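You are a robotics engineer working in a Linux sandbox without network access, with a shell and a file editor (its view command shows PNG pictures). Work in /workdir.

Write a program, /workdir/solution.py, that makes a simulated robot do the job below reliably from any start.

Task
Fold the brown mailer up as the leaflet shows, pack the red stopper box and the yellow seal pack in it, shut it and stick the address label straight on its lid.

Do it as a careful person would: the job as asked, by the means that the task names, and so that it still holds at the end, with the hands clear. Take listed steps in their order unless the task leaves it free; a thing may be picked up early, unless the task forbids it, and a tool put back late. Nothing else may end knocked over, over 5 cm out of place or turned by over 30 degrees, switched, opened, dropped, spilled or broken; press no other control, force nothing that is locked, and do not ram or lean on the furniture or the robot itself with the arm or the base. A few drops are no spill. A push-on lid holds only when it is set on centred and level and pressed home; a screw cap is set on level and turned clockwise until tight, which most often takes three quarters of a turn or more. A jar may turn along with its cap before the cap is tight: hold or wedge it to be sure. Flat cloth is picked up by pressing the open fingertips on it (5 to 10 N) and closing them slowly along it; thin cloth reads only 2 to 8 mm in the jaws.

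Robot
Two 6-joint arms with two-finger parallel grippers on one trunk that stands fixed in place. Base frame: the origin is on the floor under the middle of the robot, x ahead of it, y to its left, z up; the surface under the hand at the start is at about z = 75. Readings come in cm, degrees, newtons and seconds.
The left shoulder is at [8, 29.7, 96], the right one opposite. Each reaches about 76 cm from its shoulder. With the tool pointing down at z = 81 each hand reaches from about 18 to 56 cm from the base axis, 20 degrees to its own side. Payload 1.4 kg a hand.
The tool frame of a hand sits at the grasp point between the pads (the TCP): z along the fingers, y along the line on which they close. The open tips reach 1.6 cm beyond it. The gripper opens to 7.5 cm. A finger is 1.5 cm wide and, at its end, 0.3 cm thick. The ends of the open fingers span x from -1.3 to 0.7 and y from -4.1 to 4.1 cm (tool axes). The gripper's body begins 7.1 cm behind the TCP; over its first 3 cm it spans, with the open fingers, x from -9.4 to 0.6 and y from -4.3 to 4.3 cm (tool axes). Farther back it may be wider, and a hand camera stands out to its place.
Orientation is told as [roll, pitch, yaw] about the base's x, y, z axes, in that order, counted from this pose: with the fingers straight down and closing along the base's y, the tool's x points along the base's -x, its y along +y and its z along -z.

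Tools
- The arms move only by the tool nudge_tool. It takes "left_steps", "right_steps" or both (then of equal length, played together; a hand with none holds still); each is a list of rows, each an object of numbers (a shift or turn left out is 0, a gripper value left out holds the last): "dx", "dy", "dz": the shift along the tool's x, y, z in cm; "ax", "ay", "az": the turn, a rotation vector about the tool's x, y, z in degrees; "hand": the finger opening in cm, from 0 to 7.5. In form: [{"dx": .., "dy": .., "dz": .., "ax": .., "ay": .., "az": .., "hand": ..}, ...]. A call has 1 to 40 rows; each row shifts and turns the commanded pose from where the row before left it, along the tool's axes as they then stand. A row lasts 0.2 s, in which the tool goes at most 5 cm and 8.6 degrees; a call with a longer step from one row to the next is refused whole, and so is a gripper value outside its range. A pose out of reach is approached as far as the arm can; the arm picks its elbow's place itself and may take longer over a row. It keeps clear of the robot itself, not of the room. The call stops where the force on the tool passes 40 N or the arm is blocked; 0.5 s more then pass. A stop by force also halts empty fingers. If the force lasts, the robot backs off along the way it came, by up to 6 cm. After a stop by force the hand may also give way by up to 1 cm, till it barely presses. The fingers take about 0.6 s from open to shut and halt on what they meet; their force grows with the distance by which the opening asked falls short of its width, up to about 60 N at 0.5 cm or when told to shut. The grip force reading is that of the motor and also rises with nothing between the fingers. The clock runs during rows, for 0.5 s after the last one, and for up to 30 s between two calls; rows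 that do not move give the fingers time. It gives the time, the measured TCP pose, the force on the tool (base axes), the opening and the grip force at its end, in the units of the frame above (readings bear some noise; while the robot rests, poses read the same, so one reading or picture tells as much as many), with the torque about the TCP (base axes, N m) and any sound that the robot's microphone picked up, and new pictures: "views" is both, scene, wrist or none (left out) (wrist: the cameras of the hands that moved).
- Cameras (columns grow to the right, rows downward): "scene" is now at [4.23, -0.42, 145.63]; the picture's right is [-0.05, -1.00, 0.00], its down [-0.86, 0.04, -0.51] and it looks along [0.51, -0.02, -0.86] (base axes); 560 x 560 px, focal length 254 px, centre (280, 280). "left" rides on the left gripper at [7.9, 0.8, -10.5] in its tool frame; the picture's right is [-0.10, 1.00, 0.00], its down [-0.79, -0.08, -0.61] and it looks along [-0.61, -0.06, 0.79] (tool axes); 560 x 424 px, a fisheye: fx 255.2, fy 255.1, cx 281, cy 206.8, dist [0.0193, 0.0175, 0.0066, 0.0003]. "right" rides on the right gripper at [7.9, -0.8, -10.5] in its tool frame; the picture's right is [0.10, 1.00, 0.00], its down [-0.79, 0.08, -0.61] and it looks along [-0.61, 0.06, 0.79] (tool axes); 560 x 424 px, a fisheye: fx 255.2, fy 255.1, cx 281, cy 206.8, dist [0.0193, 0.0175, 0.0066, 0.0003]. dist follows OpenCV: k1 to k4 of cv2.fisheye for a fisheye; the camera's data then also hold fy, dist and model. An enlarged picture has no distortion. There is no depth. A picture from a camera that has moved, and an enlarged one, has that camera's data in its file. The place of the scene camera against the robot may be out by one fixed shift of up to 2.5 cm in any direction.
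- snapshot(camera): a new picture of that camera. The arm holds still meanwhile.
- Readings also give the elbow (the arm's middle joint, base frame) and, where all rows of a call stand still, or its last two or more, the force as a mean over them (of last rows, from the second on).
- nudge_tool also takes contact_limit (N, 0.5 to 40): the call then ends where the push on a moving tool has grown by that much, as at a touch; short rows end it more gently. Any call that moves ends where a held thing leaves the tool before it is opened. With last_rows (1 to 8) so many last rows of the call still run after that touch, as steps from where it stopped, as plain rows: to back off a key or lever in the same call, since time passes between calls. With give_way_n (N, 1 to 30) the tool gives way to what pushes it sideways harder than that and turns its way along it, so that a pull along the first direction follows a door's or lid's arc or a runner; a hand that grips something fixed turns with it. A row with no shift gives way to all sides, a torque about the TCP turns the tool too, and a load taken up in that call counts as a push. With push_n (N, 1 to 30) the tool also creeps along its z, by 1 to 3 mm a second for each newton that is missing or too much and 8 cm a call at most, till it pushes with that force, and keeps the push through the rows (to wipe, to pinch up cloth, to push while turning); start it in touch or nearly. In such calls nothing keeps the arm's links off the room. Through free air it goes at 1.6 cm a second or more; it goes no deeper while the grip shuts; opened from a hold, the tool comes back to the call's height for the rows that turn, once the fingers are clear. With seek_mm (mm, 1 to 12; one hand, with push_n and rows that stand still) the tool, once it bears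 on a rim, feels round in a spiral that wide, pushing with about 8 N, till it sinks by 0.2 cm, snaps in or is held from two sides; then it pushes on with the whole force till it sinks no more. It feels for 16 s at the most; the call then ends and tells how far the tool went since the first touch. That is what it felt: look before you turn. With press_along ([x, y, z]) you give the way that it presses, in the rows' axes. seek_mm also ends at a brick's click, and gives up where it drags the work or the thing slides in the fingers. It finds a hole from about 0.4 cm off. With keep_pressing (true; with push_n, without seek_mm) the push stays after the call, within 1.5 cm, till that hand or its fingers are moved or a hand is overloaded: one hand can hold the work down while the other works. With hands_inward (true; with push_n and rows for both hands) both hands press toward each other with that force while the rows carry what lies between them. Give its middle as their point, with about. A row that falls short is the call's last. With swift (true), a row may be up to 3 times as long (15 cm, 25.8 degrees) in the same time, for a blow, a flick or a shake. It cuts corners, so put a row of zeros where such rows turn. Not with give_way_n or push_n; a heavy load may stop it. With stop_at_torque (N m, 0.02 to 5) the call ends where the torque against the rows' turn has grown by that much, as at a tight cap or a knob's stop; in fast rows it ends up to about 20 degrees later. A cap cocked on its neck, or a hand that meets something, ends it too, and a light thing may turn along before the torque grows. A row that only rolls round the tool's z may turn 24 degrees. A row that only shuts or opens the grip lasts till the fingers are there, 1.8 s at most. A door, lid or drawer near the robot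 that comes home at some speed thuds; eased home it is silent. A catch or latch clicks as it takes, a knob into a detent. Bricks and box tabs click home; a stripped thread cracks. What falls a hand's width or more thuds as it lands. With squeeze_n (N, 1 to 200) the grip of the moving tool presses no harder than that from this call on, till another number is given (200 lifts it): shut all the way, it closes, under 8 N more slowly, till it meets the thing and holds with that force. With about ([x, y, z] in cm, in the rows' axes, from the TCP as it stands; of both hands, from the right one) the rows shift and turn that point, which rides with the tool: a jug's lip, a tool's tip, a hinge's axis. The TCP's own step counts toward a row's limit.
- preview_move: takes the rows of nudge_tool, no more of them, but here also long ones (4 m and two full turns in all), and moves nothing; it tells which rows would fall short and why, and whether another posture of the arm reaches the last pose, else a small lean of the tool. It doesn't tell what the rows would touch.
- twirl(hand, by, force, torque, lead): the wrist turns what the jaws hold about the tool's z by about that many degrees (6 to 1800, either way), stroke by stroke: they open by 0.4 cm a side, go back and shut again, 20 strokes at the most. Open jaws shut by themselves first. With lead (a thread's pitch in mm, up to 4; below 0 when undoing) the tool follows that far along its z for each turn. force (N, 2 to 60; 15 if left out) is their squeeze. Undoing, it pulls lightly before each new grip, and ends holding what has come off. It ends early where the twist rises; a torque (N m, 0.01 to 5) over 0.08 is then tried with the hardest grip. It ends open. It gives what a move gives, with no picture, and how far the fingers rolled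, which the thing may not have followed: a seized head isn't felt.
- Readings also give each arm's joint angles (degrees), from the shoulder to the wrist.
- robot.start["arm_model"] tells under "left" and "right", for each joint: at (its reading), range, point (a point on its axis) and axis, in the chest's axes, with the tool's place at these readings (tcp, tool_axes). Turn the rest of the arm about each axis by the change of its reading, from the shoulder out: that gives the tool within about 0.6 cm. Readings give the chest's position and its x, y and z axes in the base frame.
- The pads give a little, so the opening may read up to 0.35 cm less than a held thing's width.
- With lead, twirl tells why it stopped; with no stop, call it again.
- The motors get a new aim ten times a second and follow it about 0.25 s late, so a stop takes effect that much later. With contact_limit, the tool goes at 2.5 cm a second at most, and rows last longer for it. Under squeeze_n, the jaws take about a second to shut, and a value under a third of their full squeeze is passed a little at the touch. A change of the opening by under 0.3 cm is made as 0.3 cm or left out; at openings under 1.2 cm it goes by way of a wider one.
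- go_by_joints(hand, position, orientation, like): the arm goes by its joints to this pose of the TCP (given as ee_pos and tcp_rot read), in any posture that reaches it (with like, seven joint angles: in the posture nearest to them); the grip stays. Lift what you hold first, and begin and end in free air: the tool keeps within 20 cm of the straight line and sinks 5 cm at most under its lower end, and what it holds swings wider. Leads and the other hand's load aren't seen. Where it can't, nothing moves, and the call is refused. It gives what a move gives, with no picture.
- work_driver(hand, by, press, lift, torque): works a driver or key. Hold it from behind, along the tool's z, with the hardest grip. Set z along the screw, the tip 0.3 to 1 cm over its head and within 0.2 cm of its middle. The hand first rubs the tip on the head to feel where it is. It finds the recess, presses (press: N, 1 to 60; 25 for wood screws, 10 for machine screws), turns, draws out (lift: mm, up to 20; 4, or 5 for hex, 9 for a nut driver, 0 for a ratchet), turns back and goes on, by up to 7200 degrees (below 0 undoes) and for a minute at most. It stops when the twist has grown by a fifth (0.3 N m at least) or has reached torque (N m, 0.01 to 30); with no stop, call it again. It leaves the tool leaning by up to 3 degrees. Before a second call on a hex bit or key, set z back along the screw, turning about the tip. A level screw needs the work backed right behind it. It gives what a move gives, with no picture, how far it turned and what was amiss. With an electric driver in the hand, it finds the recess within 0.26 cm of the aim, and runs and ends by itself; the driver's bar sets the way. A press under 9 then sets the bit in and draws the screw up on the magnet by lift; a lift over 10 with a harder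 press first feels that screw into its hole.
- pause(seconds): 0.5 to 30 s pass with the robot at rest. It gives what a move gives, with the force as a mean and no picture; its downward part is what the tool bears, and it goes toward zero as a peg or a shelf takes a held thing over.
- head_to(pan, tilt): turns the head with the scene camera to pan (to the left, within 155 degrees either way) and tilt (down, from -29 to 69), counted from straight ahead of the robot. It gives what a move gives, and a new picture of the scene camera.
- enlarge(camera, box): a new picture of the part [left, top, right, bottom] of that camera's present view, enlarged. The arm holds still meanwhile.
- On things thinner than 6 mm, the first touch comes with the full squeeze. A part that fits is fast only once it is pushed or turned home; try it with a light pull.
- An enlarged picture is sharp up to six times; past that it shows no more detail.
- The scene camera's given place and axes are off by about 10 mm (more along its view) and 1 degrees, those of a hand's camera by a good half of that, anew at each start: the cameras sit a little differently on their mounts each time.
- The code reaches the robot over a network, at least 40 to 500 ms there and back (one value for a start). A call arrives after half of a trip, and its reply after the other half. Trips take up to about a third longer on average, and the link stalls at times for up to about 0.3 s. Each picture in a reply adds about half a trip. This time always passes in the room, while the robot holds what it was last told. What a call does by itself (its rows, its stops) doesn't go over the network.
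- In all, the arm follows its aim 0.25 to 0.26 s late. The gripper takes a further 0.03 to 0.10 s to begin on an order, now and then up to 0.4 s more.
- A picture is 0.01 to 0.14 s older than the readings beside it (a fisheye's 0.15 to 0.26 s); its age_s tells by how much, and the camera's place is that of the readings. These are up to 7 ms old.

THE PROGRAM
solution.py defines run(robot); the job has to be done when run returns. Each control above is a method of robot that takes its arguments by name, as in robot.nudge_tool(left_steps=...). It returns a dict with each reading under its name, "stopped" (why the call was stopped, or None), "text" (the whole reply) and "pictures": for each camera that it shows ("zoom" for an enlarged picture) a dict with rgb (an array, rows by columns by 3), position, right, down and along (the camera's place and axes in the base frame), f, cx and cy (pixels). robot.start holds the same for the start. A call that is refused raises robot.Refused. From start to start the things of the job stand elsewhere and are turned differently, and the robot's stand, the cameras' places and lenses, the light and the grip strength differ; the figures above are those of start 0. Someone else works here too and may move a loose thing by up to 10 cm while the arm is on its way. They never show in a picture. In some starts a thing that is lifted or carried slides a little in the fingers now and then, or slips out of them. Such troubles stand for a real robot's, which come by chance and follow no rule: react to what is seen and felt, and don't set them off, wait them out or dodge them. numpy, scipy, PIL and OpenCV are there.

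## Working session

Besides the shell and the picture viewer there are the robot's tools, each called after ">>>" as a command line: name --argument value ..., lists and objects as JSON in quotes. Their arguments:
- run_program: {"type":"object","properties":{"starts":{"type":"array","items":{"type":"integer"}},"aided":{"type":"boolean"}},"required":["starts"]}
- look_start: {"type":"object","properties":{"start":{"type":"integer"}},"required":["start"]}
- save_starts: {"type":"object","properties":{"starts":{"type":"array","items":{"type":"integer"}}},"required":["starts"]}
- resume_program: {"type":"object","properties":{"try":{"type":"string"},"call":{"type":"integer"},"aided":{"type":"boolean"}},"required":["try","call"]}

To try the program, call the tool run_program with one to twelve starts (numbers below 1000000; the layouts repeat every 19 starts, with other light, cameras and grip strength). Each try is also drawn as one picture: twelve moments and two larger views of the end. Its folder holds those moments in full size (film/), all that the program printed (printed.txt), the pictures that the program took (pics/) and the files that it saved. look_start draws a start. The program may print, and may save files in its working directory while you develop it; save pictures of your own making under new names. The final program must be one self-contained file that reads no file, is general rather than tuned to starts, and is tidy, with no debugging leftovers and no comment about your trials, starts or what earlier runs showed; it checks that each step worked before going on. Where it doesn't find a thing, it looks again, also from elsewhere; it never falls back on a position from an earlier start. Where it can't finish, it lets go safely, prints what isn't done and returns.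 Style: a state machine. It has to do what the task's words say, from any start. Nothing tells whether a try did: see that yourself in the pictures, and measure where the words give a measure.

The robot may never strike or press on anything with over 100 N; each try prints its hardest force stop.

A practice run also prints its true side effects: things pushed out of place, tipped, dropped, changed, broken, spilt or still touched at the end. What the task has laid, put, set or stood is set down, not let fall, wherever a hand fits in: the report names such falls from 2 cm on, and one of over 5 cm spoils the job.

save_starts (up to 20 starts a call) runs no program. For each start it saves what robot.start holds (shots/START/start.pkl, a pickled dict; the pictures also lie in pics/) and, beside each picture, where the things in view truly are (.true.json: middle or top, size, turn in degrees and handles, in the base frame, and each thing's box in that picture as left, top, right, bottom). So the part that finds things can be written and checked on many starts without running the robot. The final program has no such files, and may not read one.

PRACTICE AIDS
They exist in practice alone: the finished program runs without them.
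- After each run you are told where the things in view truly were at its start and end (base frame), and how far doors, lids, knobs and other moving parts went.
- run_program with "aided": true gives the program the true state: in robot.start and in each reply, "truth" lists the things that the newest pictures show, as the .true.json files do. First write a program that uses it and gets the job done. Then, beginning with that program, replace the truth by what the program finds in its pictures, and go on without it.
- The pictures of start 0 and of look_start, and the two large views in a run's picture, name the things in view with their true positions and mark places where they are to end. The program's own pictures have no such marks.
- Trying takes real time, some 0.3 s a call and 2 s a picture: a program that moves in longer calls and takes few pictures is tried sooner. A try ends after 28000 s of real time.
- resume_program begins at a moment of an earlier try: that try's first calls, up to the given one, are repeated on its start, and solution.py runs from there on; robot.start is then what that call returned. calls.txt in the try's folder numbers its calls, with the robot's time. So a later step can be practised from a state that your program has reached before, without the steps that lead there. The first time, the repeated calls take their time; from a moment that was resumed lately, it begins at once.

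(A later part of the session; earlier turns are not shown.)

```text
truly, at the start (base frame, cm): brown mailer middle [43.3, -5.8, 75.1], turned -43.0 degrees; red stopper box middle [46.4, 30.1, 76.4], turned -48.0 degrees; brown mailer inside top [43.6, -5.5, 75.3], turned -43.0 degrees; yellow seal pack middle [63.4, 29.9, 75.9], turned -147.0 degrees; address label middle [45.5, -36.3, 82.5], turned -80.0 degrees; brown mailer left inner wall middle [27.8, 8.5, 75.1], turned to 0.0 degrees (shut 90.0, open 0.0); brown mailer left wall top middle [30.6, 5.9, 75.1], turned to 0.0 degrees (shut 90.0, open 0.0); brown mailer front wall middle [36.8, -12.9, 75.1], turned to 0.0 degrees (shut 90.0, open 0.0); brown mailer left outer wall middle [33.5, 3.3, 75.1], turned to 0.0 degrees (shut 90.0, open 0.0); brown mailer left back ear middle [40.8, 9.5, 75.1], turned to 0.0 degrees (shut 90.0, open 0.0); brown mailer left front ear middle [27.8, -4.5, 75.1], turned to -0.0 degrees (shut 90.0, open 0.0); brown mailer left lid wing middle [48.1, 16.0, 75.1], turned to 0.0 degrees (shut 90.0, open 0.0); brown mailer right front ear middle [45.8, -21.2, 75.1], turned to -0.0 degrees (shut 90.0, open 0.0); brown mailer back wall middle [49.9, 1.3, 75.1], turned to -0.0 degrees (shut 90.0, open 0.0); brown mailer right outer wall middle [53.2, -14.9, 75.1], turned to 0.0 degrees (shut 90.0, open 0.0); brown mailer lid middle [56.4, 8.3, 75.1], turned to -0.0 degrees (shut 90.0, open 0.0)
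truly, at the end (base frame, cm): brown mailer middle [43.0, 6.6, 75.1], turned -86.0 degrees; red stopper box middle [43.1, 9.9, 76.7], turned 5.0 degrees; address label middle [43.9, 4.7, 82.3], turned -86.0 degrees; label feeder middle [49.5, -35.5, 78.7], turned -80.0 degrees; brown mailer left wall top middle [42.4, 16.1, 82.3], turned to 86.8 degrees (shut 90.0, open 0.0); brown mailer left outer wall middle [42.4, 16.5, 78.7], turned to 89.6 degrees (shut 90.0, open 0.0); brown mailer left inner wall middle [42.4, 15.7, 78.8], turned to 92.7 degrees (shut 90.0, open 0.0); brown mailer left lid wing middle [42.5, 15.4, 79.4], turned to 89.1 degrees (shut 90.0, open 0.0); brown mailer front wall middle [36.8, 6.2, 78.7], turned to 89.3 degrees (shut 90.0, open 0.0); brown mailer tuck flap middle [37.1, 6.2, 78.6], turned to 88.5 degrees (shut 90.0, open 0.0); brown mailer lid middle [43.0, 6.6, 82.0], turned to 91.2 degrees (shut 90.0, open 0.0); red scrap tray middle [51.5, -62.0, 76.7], turned -90.0 degrees
truly, parts that move: brown mailer left inner wall turns from 90 (shut) to 0 (open) degrees: 0 at the start, 0 to 108.2 on the way, 92.7 at the end; brown mailer left wall top turns from 90 (shut) to 0 (open) degrees: 0 at the start, 0 to 99.6 on the way, 86.8 at the end; brown mailer front wall turns from 90 (shut) to 0 (open) degrees: 0 at the start, 0 to 160.8 on the way, 89.3 at the end; brown mailer left outer wall turns from 90 (shut) to 0 (open) degrees: 0 at the start, -0.8 to 90.3 on the way, 89.6 at the end; brown mailer left back ear turns from 90 (shut) to 0 (open) degrees: 0 at the start, 0 to 172 on the way, 89.6 at the end; brown mailer left front ear turns from 90 (shut) to 0 (open) degrees: -0 at the start, -76.3 to 159.5 on the way, 89.5 at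 the end; brown mailer left lid wing turns from 90 (shut) to 0 (open) degrees: 0 at the start, 0 to 92.2 on the way, 89.1 at the end; brown mailer right front ear turns from 90 (shut) to 0 (open) degrees: -0 at the start, -76.3 to 159.1 on the way, 89.6 at the end
Trouble in pack: the red stopper box is not under the hand
Done. The label lies 0 degrees off straight.

start 584: the program ran to its end; ended at 799 s after 380 calls; force stops 0; side effects: none; picture: runs/045_start584/film.png
truly, at the start (base frame, cm): brown mailer middle [29.6, -0.4, 75.1], turned -97.0 degrees; red stopper box middle [35.9, 31.1, 76.4], turned 163.0 degrees; brown mailer inside top [29.9, -0.5, 75.3], turned -97.0 degrees; yellow seal pack middle [49.7, 22.2, 75.9], turned 112.0 degrees; address label middle [53.0, -27.5, 82.5], turned -96.0 degrees; brown mailer left inner wall middle [32.2, 20.5, 75.1], turned to 0.0 degrees (shut 90.0, open 0.0); brown mailer right outer wall middle [27.9, -13.7, 75.1], turned to 0.0 degrees (shut 90.0, open 0.0); brown mailer left wall top middle [31.7, 16.7, 75.1], turned to 0.0 degrees (shut 90.0, open 0.0); brown mailer right back ear middle [37.5, -13.8, 75.1], turned to 0.0 degrees (shut 90.0, open 0.0); brown mailer right wall top middle [27.4, -17.6, 75.1], turned to 0.0 degrees (shut 90.0, open 0.0); brown mailer left outer wall middle [31.2, 12.8, 75.1], turned to 0.0 degrees (shut 90.0, open 0.0); brown mailer right inner wall middle [26.9, -21.4, 75.1], turned to 0.0 degrees (shut 90.0, open 0.0); brown mailer back wall middle [39.2, -1.7, 75.1], turned to -0.0 degrees (shut 90.0, open 0.0); brown mailer left back ear middle [40.6, 10.5, 75.1], turned to 0.0 degrees (shut 90.0, open 0.0); brown mailer right front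 ear middle [18.5, -11.4, 75.1], turned to -0.0 degrees (shut 90.0, open 0.0); brown mailer left front ear middle [21.6, 12.9, 75.1], turned to -0.0 degrees (shut 90.0, open 0.0)
truly, at the end (base frame, cm): brown mailer middle [40.8, 7.1, 75.1], turned -87.0 degrees; red stopper box middle [41.1, 10.3, 76.7], turned -176.0 degrees; brown mailer inside top [41.2, 7.1, 75.3], turned -87.0 degrees; address label middle [41.7, 5.4, 82.2], turned -87.0 degrees; brown mailer left wall top middle [40.2, 16.6, 82.3], turned to 89.0 degrees (shut 90.0, open 0.0); brown mailer left front ear middle [36.8, 16.4, 78.6], turned to 89.5 degrees (shut 90.0, open 0.0); brown mailer left outer wall middle [40.2, 16.9, 78.7], turned to 89.6 degrees (shut 90.0, open 0.0); brown mailer left lid wing middle [40.4, 15.8, 79.4], turned to 89.2 degrees (shut 90.0, open 0.0); brown mailer left inner wall middle [40.2, 16.2, 78.8], turned to 90.4 degrees (shut 90.0, open 0.0); brown mailer front wall middle [34.6, 6.7, 78.7], turned to 89.3 degrees (shut 90.0, open 0.0); brown mailer tuck flap middle [34.9, 6.7, 78.6], turned to 88.5 degrees (shut 90.0, open 0.0); red scrap tray middle [46.5, -62.0, 76.7], turned -90.0 degrees; brown mailer lid middle [40.8, 7.1, 82.0], turned to 91.2 degrees (shut 90.0, open 0.0); label feeder middle [57.0, -27.9, 78.7], turned -96.0 degrees
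truly, parts that move: brown mailer left inner wall turns from 90 (shut) to 0 (open) degrees: 0 at the start, 0 to 110 on the way, 90.4 at the end; brown mailer right outer wall turns from 90 (shut) to 0 (open) degrees: 0 at the start, -0.2 to 90.3 on the way, 89.6 at the end; brown mailer left wall top turns from 90 (shut) to 0 (open) degrees: 0 at the start, 0 to 99.5 on the way, 89 at the end; brown mailer right back ear turns from 90 (shut) to 0 (open) degrees: 0 at the start, 0 to 172 on the way, 89.6 at the end; brown mailer right wall top turns from 90 (shut) to 0 (open) degrees: 0 at the start, 0 to 99.4 on the way, 83.7 at the end; brown mailer left outer wall turns from 90 (shut) to 0 (open) degrees: 0 at the start, -0.8 to 90.3 on the way, 89.6 at the end; brown mailer right inner wall turns from 90 (shut) to 0 (open) degrees: 0 at the start, 0 to 109.1 on the way, 95.7 at the end; brown mailer back wall turns from 90 (shut) to 0 (open) degrees: -0 at the start, -0.9 to 91.1 on the way, 91 at the end
Done. The label lies 0 degrees off straight.

start 586: the program ran to its end; ended at 865 s after 374 calls; force stops 0; side effects: none; picture: runs/045_start586/film.png
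truly, at the start (base frame, cm): brown mailer middle [43.1, -3.4, 75.1], turned -90.0 degrees; red stopper box middle [47.8, 32.6, 76.4], turned -5.0 degrees; brown mailer inside top [43.5, -3.4, 75.3], turned -90.0 degrees; yellow seal pack middle [66.3, 35.9, 75.9], turned 152.0 degrees; address label middle [50.5, -35.8, 82.5], turned -76.0 degrees; brown mailer front wall middle [33.4, -3.4, 75.1], turned to 0.0 degrees (shut 90.0, open 0.0); brown mailer right front ear middle [33.5, -15.7, 75.1], turned to -0.0 degrees (shut 90.0, open 0.0); brown mailer right outer wall middle [43.0, -16.8, 75.1], turned to 0.0 degrees (shut 90.0, open 0.0); brown mailer left front ear middle [33.5, 8.8, 75.1], turned to -0.0 degrees (shut 90.0, open 0.0); brown mailer right wall top middle [43.0, -20.7, 75.1], turned to 0.0 degrees (shut 90.0, open 0.0); brown mailer right inner wall middle [43.0, -24.6, 75.1], turned to 0.0 degrees (shut 90.0, open 0.0); brown mailer left outer wall middle [43.1, 10.0, 75.1], turned to 0.0 degrees (shut 90.0, open 0.0); brown mailer right back ear middle [52.6, -15.7, 75.1], turned to 0.0 degrees (shut 90.0, open 0.0); brown mailer back wall middle [52.8, -3.5, 75.1], turned to -0.0 degrees (shut 90.0, open 0.0); brown mailer left wall top middle [43.1, 13.8, 75.1], turned to 0.0 degrees (shut 90.0, open 0.0); brown mailer left inner wall middle [43.1, 17.7, 75.1], turned to 0.0 degrees (shut 90.0, open 0.0)
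truly, at the end (base frame, cm): brown mailer middle [41.3, 8.6, 75.1], turned -84.0 degrees; red stopper box middle [41.3, 11.7, 76.7], turned 4.0 degrees; address label middle [42.2, 7.0, 82.2], turned -84.0 degrees; brown mailer left wall top middle [40.3, 18.1, 82.3], turned to 85.4 degrees (shut 90.0, open 0.0); brown mailer left front ear middle [36.9, 17.7, 78.6], turned to 89.5 degrees (shut 90.0, open 0.0); brown mailer left outer wall middle [40.3, 18.4, 78.7], turned to 89.6 degrees (shut 90.0, open 0.0); brown mailer left lid wing middle [40.5, 17.3, 79.4], turned to 89.2 degrees (shut 90.0, open 0.0); brown mailer left inner wall middle [40.4, 17.7, 78.8], turned to 94.0 degrees (shut 90.0, open 0.0); label feeder middle [54.5, -34.8, 78.7], turned -76.0 degrees; brown mailer front wall middle [35.1, 8.0, 78.7], turned to 89.3 degrees (shut 90.0, open 0.0); brown mailer tuck flap middle [35.4, 8.0, 78.6], turned to 88.5 degrees (shut 90.0, open 0.0); brown mailer lid middle [41.3, 8.6, 82.0], turned to 91.2 degrees (shut 90.0, open 0.0); brown mailer back wall middle [47.4, 9.2, 78.7], turned to 91.0 degrees (shut 90.0, open 0.0)
truly, parts that move: brown mailer front wall turns from 90 (shut) to 0 (open) degrees: 0 at the start, 0 to 160.7 on the way, 89.3 at the end; brown mailer right front ear turns from 90 (shut) to 0 (open) degrees: -0 at the start, -75.9 to 159.5 on the way, 89.5 at the end; brown mailer right outer wall turns from 90 (shut) to 0 (open) degrees: 0 at the start, -0.2 to 90.3 on the way, 89.6 at the end; brown mailer left front ear turns from 90 (shut) to 0 (open) degrees: -0 at the start, -75.9 to 158.3 on the way, 89.5 at the end; brown mailer right wall top turns from 90 (shut) to 0 (open) degrees: 0 at the start, 0 to 99.5 on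 the way, 87.4 at the end; brown mailer right inner wall turns from 90 (shut) to 0 (open) degrees: 0 at the start, 0 to 108.8 on the way, 92 at the end; brown mailer left outer wall turns from 90 (shut) to 0 (open) degrees: 0 at the start, -0.9 to 90.3 on the way, 89.6 at the end; brown mailer right back ear turns from 90 (shut) to 0 (open) degrees: 0 at the start, 0 to 172 on the way, 89.6 at the end
Done. The label lies 0 degrees off straight.

start 588: the program ran to its end; ended at 463 s after 189 calls; force stops 0; side effects: sp mailer is still touched; sp mailer front is still touched; picture: runs/045_start588/film.png
truly, at the start (base frame, cm): brown mailer middle [41.5, -6.8, 75.1], turned -79.0 degrees; red stopper box middle [58.0, 17.6, 76.4], turned -168.0 degrees; brown mailer inside top [41.9, -6.8, 75.3], turned -79.0 degrees; yellow seal pack middle [47.1, 26.1, 75.9], turned -67.0 degrees; address label middle [41.7, -41.3, 82.5], turned -105.0 degrees; brown mailer front wall middle [32.0, -8.7, 75.1], turned to 0.0 degrees (shut 90.0, open 0.0); brown mailer right front ear middle [34.5, -20.7, 75.1], turned to -0.0 degrees (shut 90.0, open 0.0); brown mailer left front ear middle [29.7, 3.3, 75.1], turned to -0.0 degrees (shut 90.0, open 0.0); brown mailer right outer wall middle [44.1, -20.0, 75.1], turned to 0.0 degrees (shut 90.0, open 0.0); brown mailer left wall top middle [38.1, 10.1, 75.1], turned to 0.0 degrees (shut 90.0, open 0.0); brown mailer left inner wall middle [37.4, 13.9, 75.1], turned to 0.0 degrees (shut 90.0, open 0.0); brown mailer left outer wall middle [38.9, 6.3, 75.1], turned to 0.0 degrees (shut 90.0, open 0.0); brown mailer right wall top middle [44.8, -23.8, 75.1], turned to 0.0 degrees (shut 90.0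, open 0.0); brown mailer right inner wall middle [45.6, -27.6, 75.1], turned to 0.0 degrees (shut 90.0, open 0.0); brown mailer back wall middle [51.0, -5.0, 75.1], turned to -0.0 degrees (shut 90.0, open 0.0); brown mailer right back ear middle [53.2, -17.0, 75.1], turned to 0.0 degrees (shut 90.0, open 0.0)
truly, at the end (base frame, cm): brown mailer middle [43.3, 1.7, 75.1], turned -90.0 degrees; red stopper box middle [65.0, 24.8, 76.4], turned 174.0 degrees; brown mailer inside top [43.7, 1.7, 75.3], turned -90.0 degrees; yellow seal pack middle [53.3, 32.0, 75.9], turned -37.0 degrees; brown mailer front wall middle [38.3, 1.6, 78.5], turned to 109.1 degrees (shut 90.0, open 0.0); brown mailer back wall middle [53.0, 1.8, 75.1], turned to 0.0 degrees (shut 90.0, open 0.0); brown mailer left back ear middle [52.8, 11.1, 77.9], turned to 92.7 degrees (shut 90.0, open 0.0); brown mailer left outer wall middle [43.2, 15.1, 75.2], turned to 0.4 degrees (shut 90.0, open 0.0); brown mailer left front ear middle [38.2, 13.9, 78.4], turned to 0.1 degrees (shut 90.0, open 0.0); brown mailer right front ear middle [38.4, -10.6, 78.4], turned to -0.0 degrees (shut 90.0, open 0.0); brown mailer left wall top middle [43.2, 19.0, 75.2], turned to 0.2 degrees (shut 90.0, open 0.0); brown mailer right back ear middle [53.0, -7.6, 77.9], turned to 92.1 degrees (shut 90.0, open 0.0); brown mailer right outer wall middle [43.4, -11.7, 75.1], turned to 0.0 degrees (shut 90.0, open 0.0); brown mailer lid middle [62.6, 1.8, 75.2], turned to -0.0 degrees (shut 90.0, open 0.0); brown mailer left inner wall middle [43.2, 22.8, 75.2], turned to 0.1 degrees (shut 90.0, open 0.0); brown mailer right wall top middle [43.4, -15.6, 75.2], turned to -0.0 degrees (shut 90.0, open 0.0)
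truly, parts that move: brown mailer front wall turns from 90 (shut) to 0 (open) degrees: 0 at the start, 0 to 111.1 on the way, 109.1 at the end; brown mailer right front ear turns from 90 (shut) to 0 (open) degrees: -0 at the start, -0 to -0 on the way, -0 at the end; brown mailer left front ear turns from 90 (shut) to 0 (open) degrees: -0 at the start, -0 to 0.1 on the way, 0.1 at the end; brown mailer right outer wall turns from 90 (shut) to 0 (open) degrees: 0 at the start, -0.3 to 0 on the way, 0 at the end; brown mailer left wall top turns from 90 (shut) to 0 (open) degrees: 0 at the start, 0 to 0.2 on the way, 0.2 at the end; brown mailer left inner wall turns from 90 (shut) to 0 (open) degrees: 0 at the start, 0 to 0.1 on the way, 0.1 at the end; brown mailer left outer wall turns from 90 (shut) to 0 (open) degrees: 0 at the start, -0.9 to 3.6 on the way, 0.4 at the end; brown mailer right wall top turns from 90 (shut) to 0 (open) degrees: 0 at the start, 0 to 0 on the way, -0 at the end
Trouble in raise_front_wall: a pose was out of reach
Trouble in raise_front_wall: a pose was out of reach
Trouble in raise_front_wall: a pose was out of reach
Trouble in raise_front_wall: a pose was out of reach

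start 574: the program ran to its end; ended at 425 s after 206 calls; force stops 0; side effects: sp mailer front is still touched; sp mailer right front ear is still touched; sp mailer right back ear is still touched; sp mailer right side is still touched; sp mailer right dust is still touched; picture: runs/045_start574/film.png
truly, at the start (base frame, cm): brown mailer middle [43.2, 5.2, 75.1], turned -97.0 degrees; red stopper box middle [40.1, 37.0, 76.4], turned -24.0 degrees; brown mailer inside top [43.6, 5.2, 75.3], turned -97.0 degrees; yellow seal pack middle [55.1, 39.1, 75.9], turned 68.0 degrees; address label middle [57.6, -19.5, 82.5], turned -125.0 degrees; brown mailer right front ear middle [32.3, -5.8, 75.1], turned to -0.0 degrees (shut 90.0, open 0.0); brown mailer left front ear middle [35.2, 18.5, 75.1], turned to -0.0 degrees (shut 90.0, open 0.0); brown mailer front wall middle [33.6, 6.4, 75.1], turned to 0.0 degrees (shut 90.0, open 0.0); brown mailer left inner wall middle [45.7, 26.2, 75.1], turned to 0.0 degrees (shut 90.0, open 0.0); brown mailer left wall top middle [45.2, 22.4, 75.1], turned to 0.0 degrees (shut 90.0, open 0.0); brown mailer right outer wall middle [41.7, -8.1, 75.1], turned to 0.0 degrees (shut 90.0, open 0.0); brown mailer right wall top middle [41.2, -11.9, 75.1], turned to 0.0 degrees (shut 90.0, open 0.0); brown mailer left outer wall middle [44.8, 18.5, 75.1], turned to 0.0 degrees (shut 90.0, open 0.0); brown mailer right inner wall middle [40.8, -15.7, 75.1], turned to 0.0 degrees (shut 90.0, open 0.0); brown mailer right back ear middle [51.3, -8.0, 75.1], turned to 0.0 degrees (shut 90.0, open 0.0); brown mailer left back ear middle [54.2, 16.3, 75.1], turned to 0.0 degrees (shut 90.0, open 0.0)
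truly, at the end (base frame, cm): brown mailer middle [21.3, -31.5, 86.6], turned -137.0 degrees; red stopper box middle [40.1, 37.0, 76.4], turned -24.0 degrees; brown mailer inside top [21.6, -31.6, 86.8], turned -137.0 degrees; yellow seal pack middle [55.1, 39.1, 75.9], turned 68.0 degrees; address label middle [57.6, -19.5, 82.5], turned -125.0 degrees; brown mailer right back ear middle [21.8, -39.9, 98.5], turned to 31.8 degrees (shut 90.0, open 0.0); brown mailer right lid wing middle [30.2, -41.7, 103.4], turned to -7.3 degrees (shut 90.0, open 0.0); brown mailer right outer wall middle [13.9, -38.4, 95.4], turned to -0.1 degrees (shut 90.0, open 0.0); brown mailer right wall top middle [11.7, -40.4, 97.9], turned to 0.0 degrees (shut 90.0, open 0.0); brown mailer right front ear middle [14.1, -32.4, 94.7], turned to 84.8 degrees (shut 90.0, open 0.0); brown mailer right inner wall middle [9.6, -42.4, 100.4], turned to 0.0 degrees (shut 90.0, open 0.0); brown mailer back wall middle [28.9, -35.0, 90.2], turned to 41.6 degrees (shut 90.0, open 0.0); brown mailer lid middle [36.4, -35.6, 96.1], turned to -5.5 degrees (shut 90.0, open 0.0); brown mailer front wall middle [17.3, -25.7, 87.8], turned to 89.2 degrees (shut 90.0, open 0.0); brown mailer tuck flap middle [43.6, -36.3, 101.6], turned to 1.0 degrees (shut 90.0, open 0.0); brown mailer left back ear middle [33.1, -27.7, 85.0], turned to 88.9 degrees (shut 90.0, open 0.0)
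truly, parts that move: brown mailer right front ear turns from 90 (shut) to 0 (open) degrees: -0 at the start, -77.8 to 156.5 on the way, 84.8 at the end; brown mailer left front ear turns from 90 (shut) to 0 (open) degrees: -0 at the start, -77.8 to 159.2 on the way, 85.8 at the end; brown mailer front wall turns from 90 (shut) to 0 (open) degrees: 0 at the start, 0 to 161.2 on the way, 89.2 at the end; brown mailer left inner wall turns from 90 (shut) to 0 (open) degrees: 0 at the start, 0 to 33.9 on the way, 15.3 at the end; brown mailer left wall top turns from 90 (shut) to 0 (open) degrees: 0 at the start, 0 to 99.6 on the way, 57.7 at the end; brown mailer right outer wall turns from 90 (shut) to 0 (open) degrees: 0 at the start, -0.2 to 13.3 on the way, -0.1 at the end; brown mailer right wall top turns from 90 (shut) to 0 (open) degrees: 0 at the start, 0 to 0.1 on the way, 0 at the end; brown mailer left outer wall turns from 90 (shut) to 0 (open) degrees: 0 at the start, -0.4 to 90.3 on the way, 50.8 at the end
Trouble in roll_left_side: a pose was out of reach
While letting go: a pose was out of reach
Trouble in roll_left_side: the mailer does not look as it should
Trouble in roll_left_side: the mailer does not look as it should
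Trouble in roll_left_side: the mailer does not look as it should

start 576: the program ran to its end; ended at 180 s after 97 calls; force stops 0; side effects: none; picture: runs/045_start576/film.png
truly, at the start (base frame, cm): brown mailer middle [38.5, 2.6, 75.1], turned -85.0 degrees; red stopper box middle [20.7, 21.5, 76.4], turned 98.0 degrees; brown mailer inside top [38.9, 2.6, 75.3], turned -85.0 degrees; yellow seal pack middle [52.5, 33.0, 75.9], turned 44.0 degrees; address label middle [51.2, -23.1, 82.5], turned -101.0 degrees; brown mailer left inner wall middle [36.8, 23.6, 75.1], turned to 0.0 degrees (shut 90.0, open 0.0); brown mailer left wall top middle [37.1, 19.8, 75.1], turned to 0.0 degrees (shut 90.0, open 0.0); brown mailer left outer wall middle [37.5, 15.9, 75.1], turned to 0.0 degrees (shut 90.0, open 0.0); brown mailer left front ear middle [28.0, 14.0, 75.1], turned to -0.0 degrees (shut 90.0, open 0.0); red scrap tray middle [41.5, -57.0, 76.7], turned -90.0 degrees; brown mailer left back ear middle [47.1, 15.5, 75.1], turned to 0.0 degrees (shut 90.0, open 0.0); brown mailer front wall middle [28.9, 1.8, 75.1], turned to 0.0 degrees (shut 90.0, open 0.0); brown mailer back wall middle [48.2, 3.3, 75.1], turned to -0.0 degrees (shut 90.0, open 0.0); brown mailer left lid wing middle [56.8, 15.4, 75.1], turned to 0.0 degrees (shut 90.0, open 0.0); brown mailer right inner wall middle [40.2, -18.5, 75.1], turned to 0.0 degrees (shut 90.0, open 0.0); brown mailer right wall top middle [39.9, -14.7, 75.1], turned to 0.0 degrees (shut 90.0, open 0.0)
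truly, at the end (base frame, cm): brown mailer middle [38.5, 2.6, 75.2], turned -85.0 degrees; red stopper box middle [20.7, 21.5, 76.4], turned 98.0 degrees; brown mailer inside top [38.9, 2.6, 75.3], turned -85.0 degrees; yellow seal pack middle [52.5, 33.0, 75.9], turned 44.0 degrees; address label middle [51.2, -23.1, 82.5], turned -101.0 degrees; brown mailer left front ear middle [28.0, 14.0, 75.2], turned to -0.0 degrees (shut 90.0, open 0.0); brown mailer left inner wall middle [36.8, 23.6, 75.2], turned to -0.0 degrees (shut 90.0, open 0.0); brown mailer left wall top middle [37.1, 19.8, 75.2], turned to -0.0 degrees (shut 90.0, open 0.0); brown mailer left outer wall middle [37.5, 15.9, 75.2], turned to 0.0 degrees (shut 90.0, open 0.0); brown mailer front wall middle [28.9, 1.8, 75.2], turned to -0.0 degrees (shut 90.0, open 0.0); brown mailer left back ear middle [47.3, 12.7, 77.9], turned to 91.8 degrees (shut 90.0, open 0.0); brown mailer back wall middle [48.2, 3.3, 75.1], turned to 0.0 degrees (shut 90.0, open 0.0); red scrap tray middle [41.5, -57.0, 76.7], turned -90.0 degrees; brown mailer right front ear middle [30.0, -10.4, 75.2], turned to -0.0 degrees (shut 90.0, open 0.0); brown mailer left lid wing middle [56.8, 15.4, 75.2], turned to 0.0 degrees (shut 90.0, open 0.0); brown mailer right inner wall middle [40.2, -18.5, 75.2], turned to -0.0 degrees (shut 90.0, open 0.0)
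truly, parts that move: brown mailer left inner wall turns from 90 (shut) to 0 (open) degrees: 0 at the start, 0 to 0 on the way, -0 at the end; brown mailer left wall top turns from 90 (shut) to 0 (open) degrees: 0 at the start, 0 to 0 on the way, -0 at the end; brown mailer left outer wall turns from 90 (shut) to 0 (open) degrees: 0 at the start, 0 to 0 on the way, 0 at the end; brown mailer left front ear turns from 90 (shut) to 0 (open) degrees: -0 at the start, -0 to -0 on the way, -0 at the end; brown mailer left back ear turns from 90 (shut) to 0 (open) degrees: 0 at the start, 0 to 172 on the way, 91.8 at the end; brown mailer front wall turns from 90 (shut) to 0 (open) degrees: 0 at the start, 0 to 0 on the way, -0 at the end; brown mailer back wall turns from 90 (shut) to 0 (open) degrees: -0 at the start, -0 to -0 on the way, 0 at the end; brown mailer left lid wing turns from 90 (shut) to 0 (open) degrees: 0 at the start, 0 to 0 on the way, 0 at the end
Trouble in fold_back_ears: a pose was out of reach
Trouble in fold_back_ears: a pose was out of reach
Trouble in fold_back_ears: a pose was out of reach
Trouble in fold_back_ears: a pose was out of reach

start 580: the program ran to its end; ended at 650 s after 334 calls; force stops 0; side effects: none; picture: runs/045_start580/film.png
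truly, at the start (base frame, cm): brown mailer middle [37.4, -9.9, 75.1], turned -82.0 degrees; red stopper box middle [47.5, 13.5, 76.4], turned 151.0 degrees; brown mailer inside top [37.8, -9.9, 75.3], turned -82.0 degrees; yellow seal pack middle [43.4, 25.2, 75.9], turned 5.0 degrees; address label middle [46.9, -43.0, 82.5], turned -115.0 degrees; brown mailer right front ear middle [29.7, -23.4, 75.1], turned to -0.0 degrees (shut 90.0, open 0.0); brown mailer right outer wall middle [39.3, -23.2, 75.1], turned to 0.0 degrees (shut 90.0, open 0.0); brown mailer right wall top middle [39.9, -27.0, 75.1], turned to 0.0 degrees (shut 90.0, open 0.0); brown mailer right inner wall middle [40.4, -30.8, 75.1], turned to 0.0 degrees (shut 90.0, open 0.0); brown mailer front wall middle [27.9, -11.3, 75.1], turned to 0.0 degrees (shut 90.0, open 0.0); brown mailer left front ear middle [26.2, 0.9, 75.1], turned to -0.0 degrees (shut 90.0, open 0.0); brown mailer left wall top middle [35.0, 7.2, 75.1], turned to 0.0 degrees (shut 90.0, open 0.0); brown mailer left outer wall middle [35.6, 3.3, 75.1], turned to 0.0 degrees (shut 90.0, open 0.0); brown mailer right back ear middle [48.6, -20.7, 75.1], turned to 0.0 degrees (shut 90.0, open 0.0); brown mailer left inner wall middle [34.5, 11.0, 75.1], turned to 0.0 degrees (shut 90.0, open 0.0); brown mailer back wall middle [47.1, -8.6, 75.1], turned to -0.0 degrees (shut 90.0, open 0.0)
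truly, at the end (base frame, cm): brown mailer middle [43.1, 6.9, 75.1], turned -85.0 degrees; red stopper box middle [65.6, 23.0, 76.4], turned 149.0 degrees; brown mailer inside top [43.5, 6.9, 75.3], turned -85.0 degrees; yellow seal pack middle [44.1, 4.3, 76.2], turned 2.0 degrees; address label middle [46.9, -43.0, 82.5], turned -115.0 degrees; brown mailer left lid wing middle [48.4, 18.8, 88.3], turned to 1.0 degrees (shut 90.0, open 0.0); brown mailer left back ear middle [45.7, 16.7, 78.6], turned to 89.5 degrees (shut 90.0, open 0.0); brown mailer left wall top middle [42.3, 16.4, 82.3], turned to 86.8 degrees (shut 90.0, open 0.0); brown mailer back wall middle [49.3, 7.4, 78.7], turned to 89.0 degrees (shut 90.0, open 0.0); brown mailer left outer wall middle [42.2, 16.7, 78.7], turned to 89.6 degrees (shut 90.0, open 0.0); brown mailer left inner wall middle [42.3, 16.0, 78.8], turned to 92.6 degrees (shut 90.0, open 0.0); brown mailer lid middle [49.4, 7.5, 88.2], turned to -0.0 degrees (shut 90.0, open 0.0); brown mailer tuck flap middle [49.5, 7.5, 97.4], turned to 1.0 degrees (shut 90.0, open 0.0); brown mailer front wall middle [36.9, 6.4, 78.7], turned to 89.0 degrees (shut 90.0, open 0.0); brown mailer right lid wing middle [50.4, -3.9, 88.3], turned to 0.4 degrees (shut 90.0, open 0.0); brown mailer right inner wall middle [43.9, -2.2, 78.8], turned to 89.2 degrees (shut 90.0, open 0.0)
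truly, parts that move: brown mailer right front ear turns from 90 (shut) to 0 (open) degrees: -0 at the start, -76.9 to 158.8 on the way, 89.5 at the end; brown mailer right outer wall turns from 90 (shut) to 0 (open) degrees: 0 at the start, -0.1 to 90.3 on the way, 89.6 at the end; brown mailer right wall top turns from 90 (shut) to 0 (open) degrees: 0 at the start, 0 to 99.5 on the way, 90.2 at the end; brown mailer right inner wall turns from 90 (shut) to 0 (open) degrees: 0 at the start, 0 to 107.8 on the way, 89.2 at the end; brown mailer front wall turns from 90 (shut) to 0 (open) degrees: 0 at the start, 0 to 161 on the way, 89 at the end; brown mailer left front ear turns from 90 (shut) to 0 (open) degrees: -0 at the start, -76.9 to 159.3 on the way, 89.5 at the end; brown mailer left wall top turns from 90 (shut) to 0 (open) degrees: 0 at the start, 0 to 99.5 on the way, 86.8 at the end; brown mailer left outer wall turns from 90 (shut) to 0 (open) degrees: 0 at the start, -0.7 to 90.3 on the way, 89.6 at the end
Trouble in pack: the red stopper box is not under the hand
Trouble in pack: did not get the red stopper box squarely
Trouble in pack: the red stopper box is not under the hand
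Trouble in pack: the red stopper box is not under the hand

start 582: the program ran to its end; ended at 951 s after 470 calls; force stops 0; side effects: none; picture: runs/045_start582/film.png
truly, at the start (base frame, cm): brown mailer middle [43.9, -4.7, 75.1], turned 141.0 degrees; red stopper box middle [39.8, 24.1, 76.4], turned 167.0 degrees; brown mailer inside top [43.7, -5.0, 75.3], turned 141.0 degrees; yellow seal pack middle [62.0, 17.2, 75.9], turned -81.0 degrees; address label middle [50.8, -35.2, 82.5], turned -81.0 degrees; brown mailer lid middle [31.7, -19.6, 75.1], turned to -0.0 degrees (shut 90.0, open 0.0); brown mailer right lid wing middle [22.9, -12.4, 75.1], turned to 0.0 degrees (shut 90.0, open 0.0); brown mailer back wall middle [37.8, -12.2, 75.1], turned to -0.0 degrees (shut 90.0, open 0.0); brown mailer right inner wall middle [27.6, 8.7, 75.1], turned to 0.0 degrees (shut 90.0, open 0.0); brown mailer tuck flap middle [25.9, -26.6, 75.1], turned to -0.0 degrees (shut 90.0, open 0.0); brown mailer right wall top middle [30.6, 6.3, 75.1], turned to 0.0 degrees (shut 90.0, open 0.0); brown mailer right back ear middle [28.4, -4.3, 75.1], turned to 0.0 degrees (shut 90.0, open 0.0); brown mailer right outer wall middle [33.6, 3.8, 75.1], turned to 0.0 degrees (shut 90.0, open 0.0); brown mailer left lid wing middle [40.5, -26.8, 75.1], turned to 0.0 degrees (shut 90.0, open 0.0); brown mailer right front ear middle [40.6, 10.5, 75.1], turned to -0.0 degrees (shut 90.0, open 0.0); brown mailer left back ear middle [47.3, -19.9, 75.1], turned to 0.0 degrees (shut 90.0, open 0.0)
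truly, at the end (base frame, cm): brown mailer middle [40.6, 7.6, 75.1], turned -88.0 degrees; red stopper box middle [41.0, 10.8, 76.7], turned -179.0 degrees; address label middle [41.2, 5.8, 82.2], turned -88.0 degrees; brown mailer left wall top middle [40.4, 17.1, 82.3], turned to 88.4 degrees (shut 90.0, open 0.0); brown mailer left outer wall middle [40.4, 17.4, 78.7], turned to 89.6 degrees (shut 90.0, open 0.0); brown mailer left lid wing middle [40.5, 16.3, 79.4], turned to 89.2 degrees (shut 90.0, open 0.0); brown mailer left inner wall middle [40.4, 16.7, 78.8], turned to 91.1 degrees (shut 90.0, open 0.0); label feeder middle [54.8, -34.5, 78.7], turned -81.0 degrees; brown mailer front wall middle [34.5, 7.4, 78.7], turned to 89.3 degrees (shut 90.0, open 0.0); brown mailer tuck flap middle [34.8, 7.4, 78.6], turned to 88.4 degrees (shut 90.0, open 0.0); brown mailer lid middle [40.7, 7.6, 82.0], turned to 91.2 degrees (shut 90.0, open 0.0)
truly, parts that move: brown mailer lid turns from 90 (shut) to 0 (open) degrees: -0 at the start, -0.6 to 91.2 on the way, 91.2 at the end; brown mailer right lid wing turns from 90 (shut) to 0 (open) degrees: 0 at the start, 0 to 93.8 on the way, 89.2 at the end; brown mailer back wall turns from 90 (shut) to 0 (open) degrees: -0 at the start, -0.8 to 91.1 on the way, 91 at the end; brown mailer right inner wall turns from 90 (shut) to 0 (open) degrees: 0 at the start, 0 to 106.9 on the way, 95 at the end; brown mailer tuck flap turns from 90 (shut) to 0 (open) degrees: -0 at the start, -13.2 to 131 on the way, 88.4 at the end; brown mailer right wall top turns from 90 (shut) to 0 (open) degrees: 0 at the start, 0 to 99.6 on the way, 84.4 at the end; brown mailer right back ear turns from 90 (shut) to 0 (open) degrees: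 0 at the start, 0 to 172 on the way, 89.6 at the end; brown mailer right outer wall turns from 90 (shut) to 0 (open) degrees: 0 at the start, -0.2 to 90.3 on the way, 89.6 at the end
Trouble in fold_back_ears: a pose was out of reach
Trouble in fold_back_ears: a pose was out of reach
Trouble in pack: the yellow seal pack is not under the hand
Done. The label lies 1 degrees off straight.

start 583: the program ran to its end; ended at 922 s after 388 calls; force stops 0; side effects: none; picture: runs/045_start583/film.png
truly, at the start (base frame, cm): brown mailer middle [26.3, -0.2, 75.1], turned -84.0 degrees; red stopper box middle [43.3, 37.6, 76.4], turned 179.0 degrees; brown mailer inside top [26.7, -0.2, 75.3], turned -84.0 degrees; yellow seal pack middle [24.1, 38.3, 75.9], turned 120.0 degrees; address label middle [48.8, -22.5, 82.5], turned -100.0 degrees; brown mailer back wall middle [36.0, 0.8, 75.1], turned to -0.0 degrees (shut 90.0, open 0.0); brown mailer front wall middle [16.7, -1.2, 75.1], turned to 0.0 degrees (shut 90.0, open 0.0); brown mailer right outer wall middle [27.7, -13.5, 75.1], turned to 0.0 degrees (shut 90.0, open 0.0); brown mailer right back ear middle [37.1, -11.4, 75.1], turned to 0.0 degrees (shut 90.0, open 0.0); brown mailer right front ear middle [18.0, -13.4, 75.1], turned to -0.0 degrees (shut 90.0, open 0.0); brown mailer right wall top middle [28.1, -17.4, 75.1], turned to 0.0 degrees (shut 90.0, open 0.0); brown mailer left outer wall middle [25.0, 13.1, 75.1], turned to 0.0 degrees (shut 90.0, open 0.0); brown mailer left back ear middle [34.6, 13.0, 75.1], turned to 0.0 degrees (shut 90.0, open 0.0); brown mailer left front ear middle [15.6, 11.0, 75.1], turned to -0.0 degrees (shut 90.0, open 0.0); brown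 mailer lid middle [45.5, 1.7, 75.1], turned to -0.0 degrees (shut 90.0, open 0.0); brown mailer right inner wall middle [28.4, -21.2, 75.1], turned to 0.0 degrees (shut 90.0, open 0.0)
truly, at the end (base frame, cm): brown mailer middle [41.0, 6.7, 75.1], turned -87.0 degrees; red stopper box middle [40.8, 9.7, 76.7], turned -178.0 degrees; address label middle [42.4, 4.8, 82.3], turned -88.0 degrees; brown mailer left wall top middle [40.5, 16.2, 82.3], turned to 87.9 degrees (shut 90.0, open 0.0); brown mailer left front ear middle [37.1, 16.1, 78.6], turned to 89.5 degrees (shut 90.0, open 0.0); red scrap tray middle [41.5, -57.0, 76.7], turned -90.0 degrees; brown mailer left outer wall middle [40.5, 16.6, 78.7], turned to 89.6 degrees (shut 90.0, open 0.0); brown mailer left lid wing middle [40.7, 15.5, 79.4], turned to 89.1 degrees (shut 90.0, open 0.0); brown mailer left inner wall middle [40.5, 15.8, 78.8], turned to 91.6 degrees (shut 90.0, open 0.0); label feeder middle [52.8, -23.3, 78.7], turned -100.0 degrees; brown mailer front wall middle [34.8, 6.4, 78.7], turned to 89.3 degrees (shut 90.0, open 0.0); brown mailer tuck flap middle [35.1, 6.4, 78.6], turned to 88.5 degrees (shut 90.0, open 0.0); brown mailer lid middle [41.0, 6.7, 82.0], turned to 91.2 degrees (shut 90.0, open 0.0)
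truly, parts that move: brown mailer back wall turns from 90 (shut) to 0 (open) degrees: -0 at the start, -1.1 to 91.1 on the way, 91 at the end; brown mailer front wall turns from 90 (shut) to 0 (open) degrees: 0 at the start, 0 to 160 on the way, 89.3 at the end; brown mailer right outer wall turns from 90 (shut) to 0 (open) degrees: 0 at the start, -0.7 to 90.3 on the way, 89.6 at the end; brown mailer right back ear turns from 90 (shut) to 0 (open) degrees: 0 at the start, 0 to 172 on the way, 89.6 at the end; brown mailer right front ear turns from 90 (shut) to 0 (open) degrees: -0 at the start, -73.8 to 159 on the way, 89.5 at the end; brown mailer right wall top turns from 90 (shut) to 0 (open) degrees: 0 at the start, 0 to 99.4 on the way, 89.7 at the end; brown mailer left outer wall turns from 90 (shut) to 0 (open) degrees: 0 at the start, -0.2 to 90.3 on the way, 89.6 at the end; brown mailer left back ear turns from 90 (shut) to 0 (open) degrees: 0 at the start, 0 to 172 on the way, 89.6 at the end
Trouble in pack: a pose was out of reach
Done. The label lies 0 degrees off straight.
```

```bash
cd /workdir/runs; for s in 573 576; do echo "=== $s"; grep -v '^[0-9]*    \.' 045_start$s/log.txt | cut -c1-260 | tail -n +8 | head -60; done
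```

```text
=== 573
10 sight left 0.71 [-1.5,-1.1,1.3] [-0.5,-0.4,-0.5]
13 sight right 0.66 [1.1,-0.3,-1.9] [-0.5,0.3,-0.3]
13 route right 4 0
15 sight right 0.75 [0.9,-0.9,-2.3] [-0.9,0.1,-0.5]
15 route right 4 0
17 sight right 0.71 [1.1,0.1,-1.8] [-0.8,1.0,-0.4]
19   look 0.81 [43.4,2.0,-112.8]
19 calibrated left [-0.0,-0.0,0.0,-1.4,0.2,1.6] [-0.7,0.1,-0.0] [-0.4,-0.7,-0.1] [-0.4,0.2,0.8] [0.5,-0.5,0.4] 1.98
19 calibrated right [-0.0,-0.0,0.0,-1.1,-0.5,1.7] [-0.6,-0.4,-0.1] [0.0,-0.1,0.1] [-0.2,-0.3,0.5] [0.5,-0.5,0.4] 1.98
21 label 1.05 [54.9,-35.8,-21.7] 0.98
23 item yellow seal pack [39.7,36.6,29.1] 1.80 0.79
25 item red stopper box [55.3,21.1,10.0] 2.80 0.86
25 stations [35.0,2.0,0.0] [43.0,2.0,0.0] [36.0,0.0,0.0] [43.0,7.0,0.0] [39.0,0.0,0.0] [43.0,7.0,0.0]
25 == fold_back_ears 1 t 51.20
28   look 0.81 [44.0,1.6,-112.4] left back ear 1 right back ear -1
28 shove (('front', 1), ('tuck', -1)) [36.3,11.3,-4.8]
29 item yellow seal pack [39.7,36.6,28.4] 1.80 0.81
29 aside yellow seal pack ('left', Grasp(lean=30, back=0, askew=0, roll=0, end=0)) [39.7,36.6,28.4] [53.5,38.0,-30.4]
31 below yellow seal pack [39.7,36.6,28.4] [-0.1,0.3,0.6] 0.87
43   T yellow [53.7,37.8,75.9] -31.0 0
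43 item red stopper box [55.3,21.1,11.6] 2.80 0.87
43 aside red stopper box ('left', Grasp(lean=30, back=0, askew=0, roll=0, end=0)) [55.3,21.1,11.6] [64.0,30.5,-39.5]
47 below red stopper box [55.3,21.1,11.6] [-0.2,0.2,0.0] 0.88
60   T red st [64.5,30.1,76.4] 140.0 0
60   look 0.78 [44.0,1.6,-112.4]
63   !! stopped stopped in row 38 (right hand): the force on the tool passed its limit at 40 N (the readings are from after the stop); the commanded pose is now the measured one
63 TROUBLE stopped in row 38 (right hand): the force on the tool passed its limit at 40 N (the readings are from after the stop); the commanded pose is now the measured one 
69 anchored right [-0.1,-0.0,-0.1]
71 anchored left [0.1,-0.0,0.1]
71 == fold_back_ears 2 t 139.80
72   T M [37.7,9.0,75.2] -29.0 0
73   look 0.08 [45.3,0.2,-115.9] left back ear 0 right back ear 5
73 TROUBLE the mailer does not look as it should 
73 == fold_back_ears 3 t 139.80
75   look 0.08 [45.3,0.2,-115.9] left back ear 0 right back ear 5
75 TROUBLE the mailer does not look as it should 
75 == fold_back_ears 4 t 139.80
77   look 0.08 [45.3,0.2,-115.9] left back ear 0 right back ear 5
77 TROUBLE the mailer does not look as it should 
=== 576
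10 sight left 0.69 [0.9,0.3,0.6] [-0.9,1.7,0.1]
13 sight right 0.68 [0.1,-3.1,1.3] [-1.8,1.3,-0.2]
13 route right 4 0
15 sight right 0.64 [1.6,-2.2,1.4] [-1.8,1.6,-0.2]
15 route right 4 0
17 sight right 0.68 [0.5,-3.5,1.0] [-1.3,1.4,-0.1]
19   look 0.88 [37.0,3.8,4.7]
19 calibrated left [0.1,-0.0,0.0,0.5,0.4,0.4] [0.1,0.1,-0.1] [-0.2,0.2,-0.0] [-0.0,0.6,-0.3] [1.3,-1.2,-0.1] 1.85
19 calibrated right [-0.1,-0.0,0.0,-2.8,0.1,-1.3] [-1.4,0.0,-0.0] [0.3,0.5,-0.1] [0.3,-0.2,0.2] [1.3,-1.2,-0.1] 1.85
21 label 1.06 [50.9,-22.7,-11.3] 0.97
23 item yellow seal pack [52.2,32.7,43.4] 1.80 0.90
25 item red stopper box [20.6,21.3,-82.5] 2.80 0.88
25 stations [30.0,2.0,-5.0] [40.0,5.0,0.0] [37.0,3.0,5.0] [44.0,5.0,0.0] [39.0,3.0,5.0] [43.0,5.0,-5.0]
25 == fold_back_ears 1 t 52.10
28   look 0.88 [38.3,2.6,4.5] left back ear 2 right back ear 2
29 item yellow seal pack [52.2,32.7,45.0] 1.80 0.90
30 item red stopper box [20.6,21.3,-82.5] 2.80 0.89
32   look 0.89 [38.3,2.6,4.6]
35   T M [38.5,2.6,75.2] 5.0 0
35   look 0.89 [38.3,2.6,4.6]
40   T Lbear 16
40   look 0.88 [38.3,2.6,4.6] left back ear 16
44 == fold_back_ears 2 t 106.80
47   T Lbear 92
47   look 0.84 [38.3,2.6,4.5] left back ear 92 right back ear 2
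48 item yellow seal pack [52.2,32.7,43.4] 1.80 0.90
49 item red stopper box [20.6,21.3,-82.5] 2.80 0.89
50   preview  cm and 0.0 degrees; no clear posture reaches the last pose from here; it does with the tool turned by [-2.0, 13.0, -8.0] degrees about the base axes)
51   preview every row is in reach
51 aside red stopper box ('left', Grasp(lean=30, back=0, askew=-12, roll=0, end=0)) [20.6,21.3,-82.5] [28.0,36.5,56.5]
52   !! stopped stopped in row 19 (left hand): the arm was blocked (arm near the robot's body); the commanded pose is now the measured one
53   !! left hand out of reach, approached as far as the arm can row 1 (row 1: the arm would meet the robot's body; short by 0.6 cm and 2.0 degrees)
53 TROUBLE a pose was out of reach 
58 anchored right [0.2,0.0,-0.0]
60 anchored left [-0.1,-0.1,-0.0]
60 == fold_back_ears 3 t 133.90
61   look 0.84 [38.3,2.6,4.5] left back ear 92 right back ear 2
62 item yellow seal pack [52.2,32.7,43.4] 1.80 0.90
63 item red stopper box [20.6,21.3,-82.5] 2.80 0.89
64   preview  cm and 0.0 degrees; no clear posture reaches the last pose from here; it does with the tool turned by [-2.0, 13.0, -8.0] degrees about the base axes)
65   preview  cm and 0.0 degrees; no clear posture reaches the last pose from here; it does with the tool turned by [-2.0, 15.0, -3.0] degrees about the base axes)
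66   preview every row is in reach
66 aside red stopper box ('left', Grasp(lean=24, back=0, askew=-12, roll=0, end=0)) [20.6,21.3,-82.5] [28.0,36.5,56.5]
67   !! stopped stopped in row 20 (left hand): the arm was blocked (arm near the robot's body); the commanded pose is now the measured one
68   !! left hand out of reach, approached as far as the arm can row 1 (row 1: the arm would meet the robot's body; short by 0.5 cm and 2.0 degrees)
68 TROUBLE a pose was out of reach 
73 anchored right [0.1,0.0,-0.0]
75 anchored left [0.0,-0.1,-0.1]
75 == fold_back_ears 4 t 152.30
76   look 0.84 [38.3,2.6,4.5] left back ear 92 right back ear 2
77 item yellow seal pack [52.2,32.7,43.4] 1.80 0.90
78 item red stopper box [20.6,21.3,-82.5] 2.80 0.89
79   preview  cm and 0.0 degrees; no clear posture reaches the last pose from here; it does with the tool turned by [-2.0, 13.0, -8.0] degrees about the base axes)
80   preview  cm and 0.0 degrees; no clear posture reaches the last pose from here; it does with the tool turned by [-2.0, 15.0, -3.0] degrees about the base axes)
81   preview every row is in reach
81 aside red stopper box ('left', Grasp(lean=30, back=0, askew=-17, roll=0, end=0)) [20.6,21.3,-82.5] [28.0,36.5,56.5]
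82   !! stopped stopped in row 21 (left hand): the arm was blocked (arm near the robot's body); the commanded pose is now the measured one
83   !! left hand out of reach, approached as far as the arm can row 2 (row 2: the arm would meet the robot's body; short by 0.7 cm and 2.0 degrees)
83 TROUBLE a pose was out of reach 
87 anchored right [0.0,0.0,-0.0]
```

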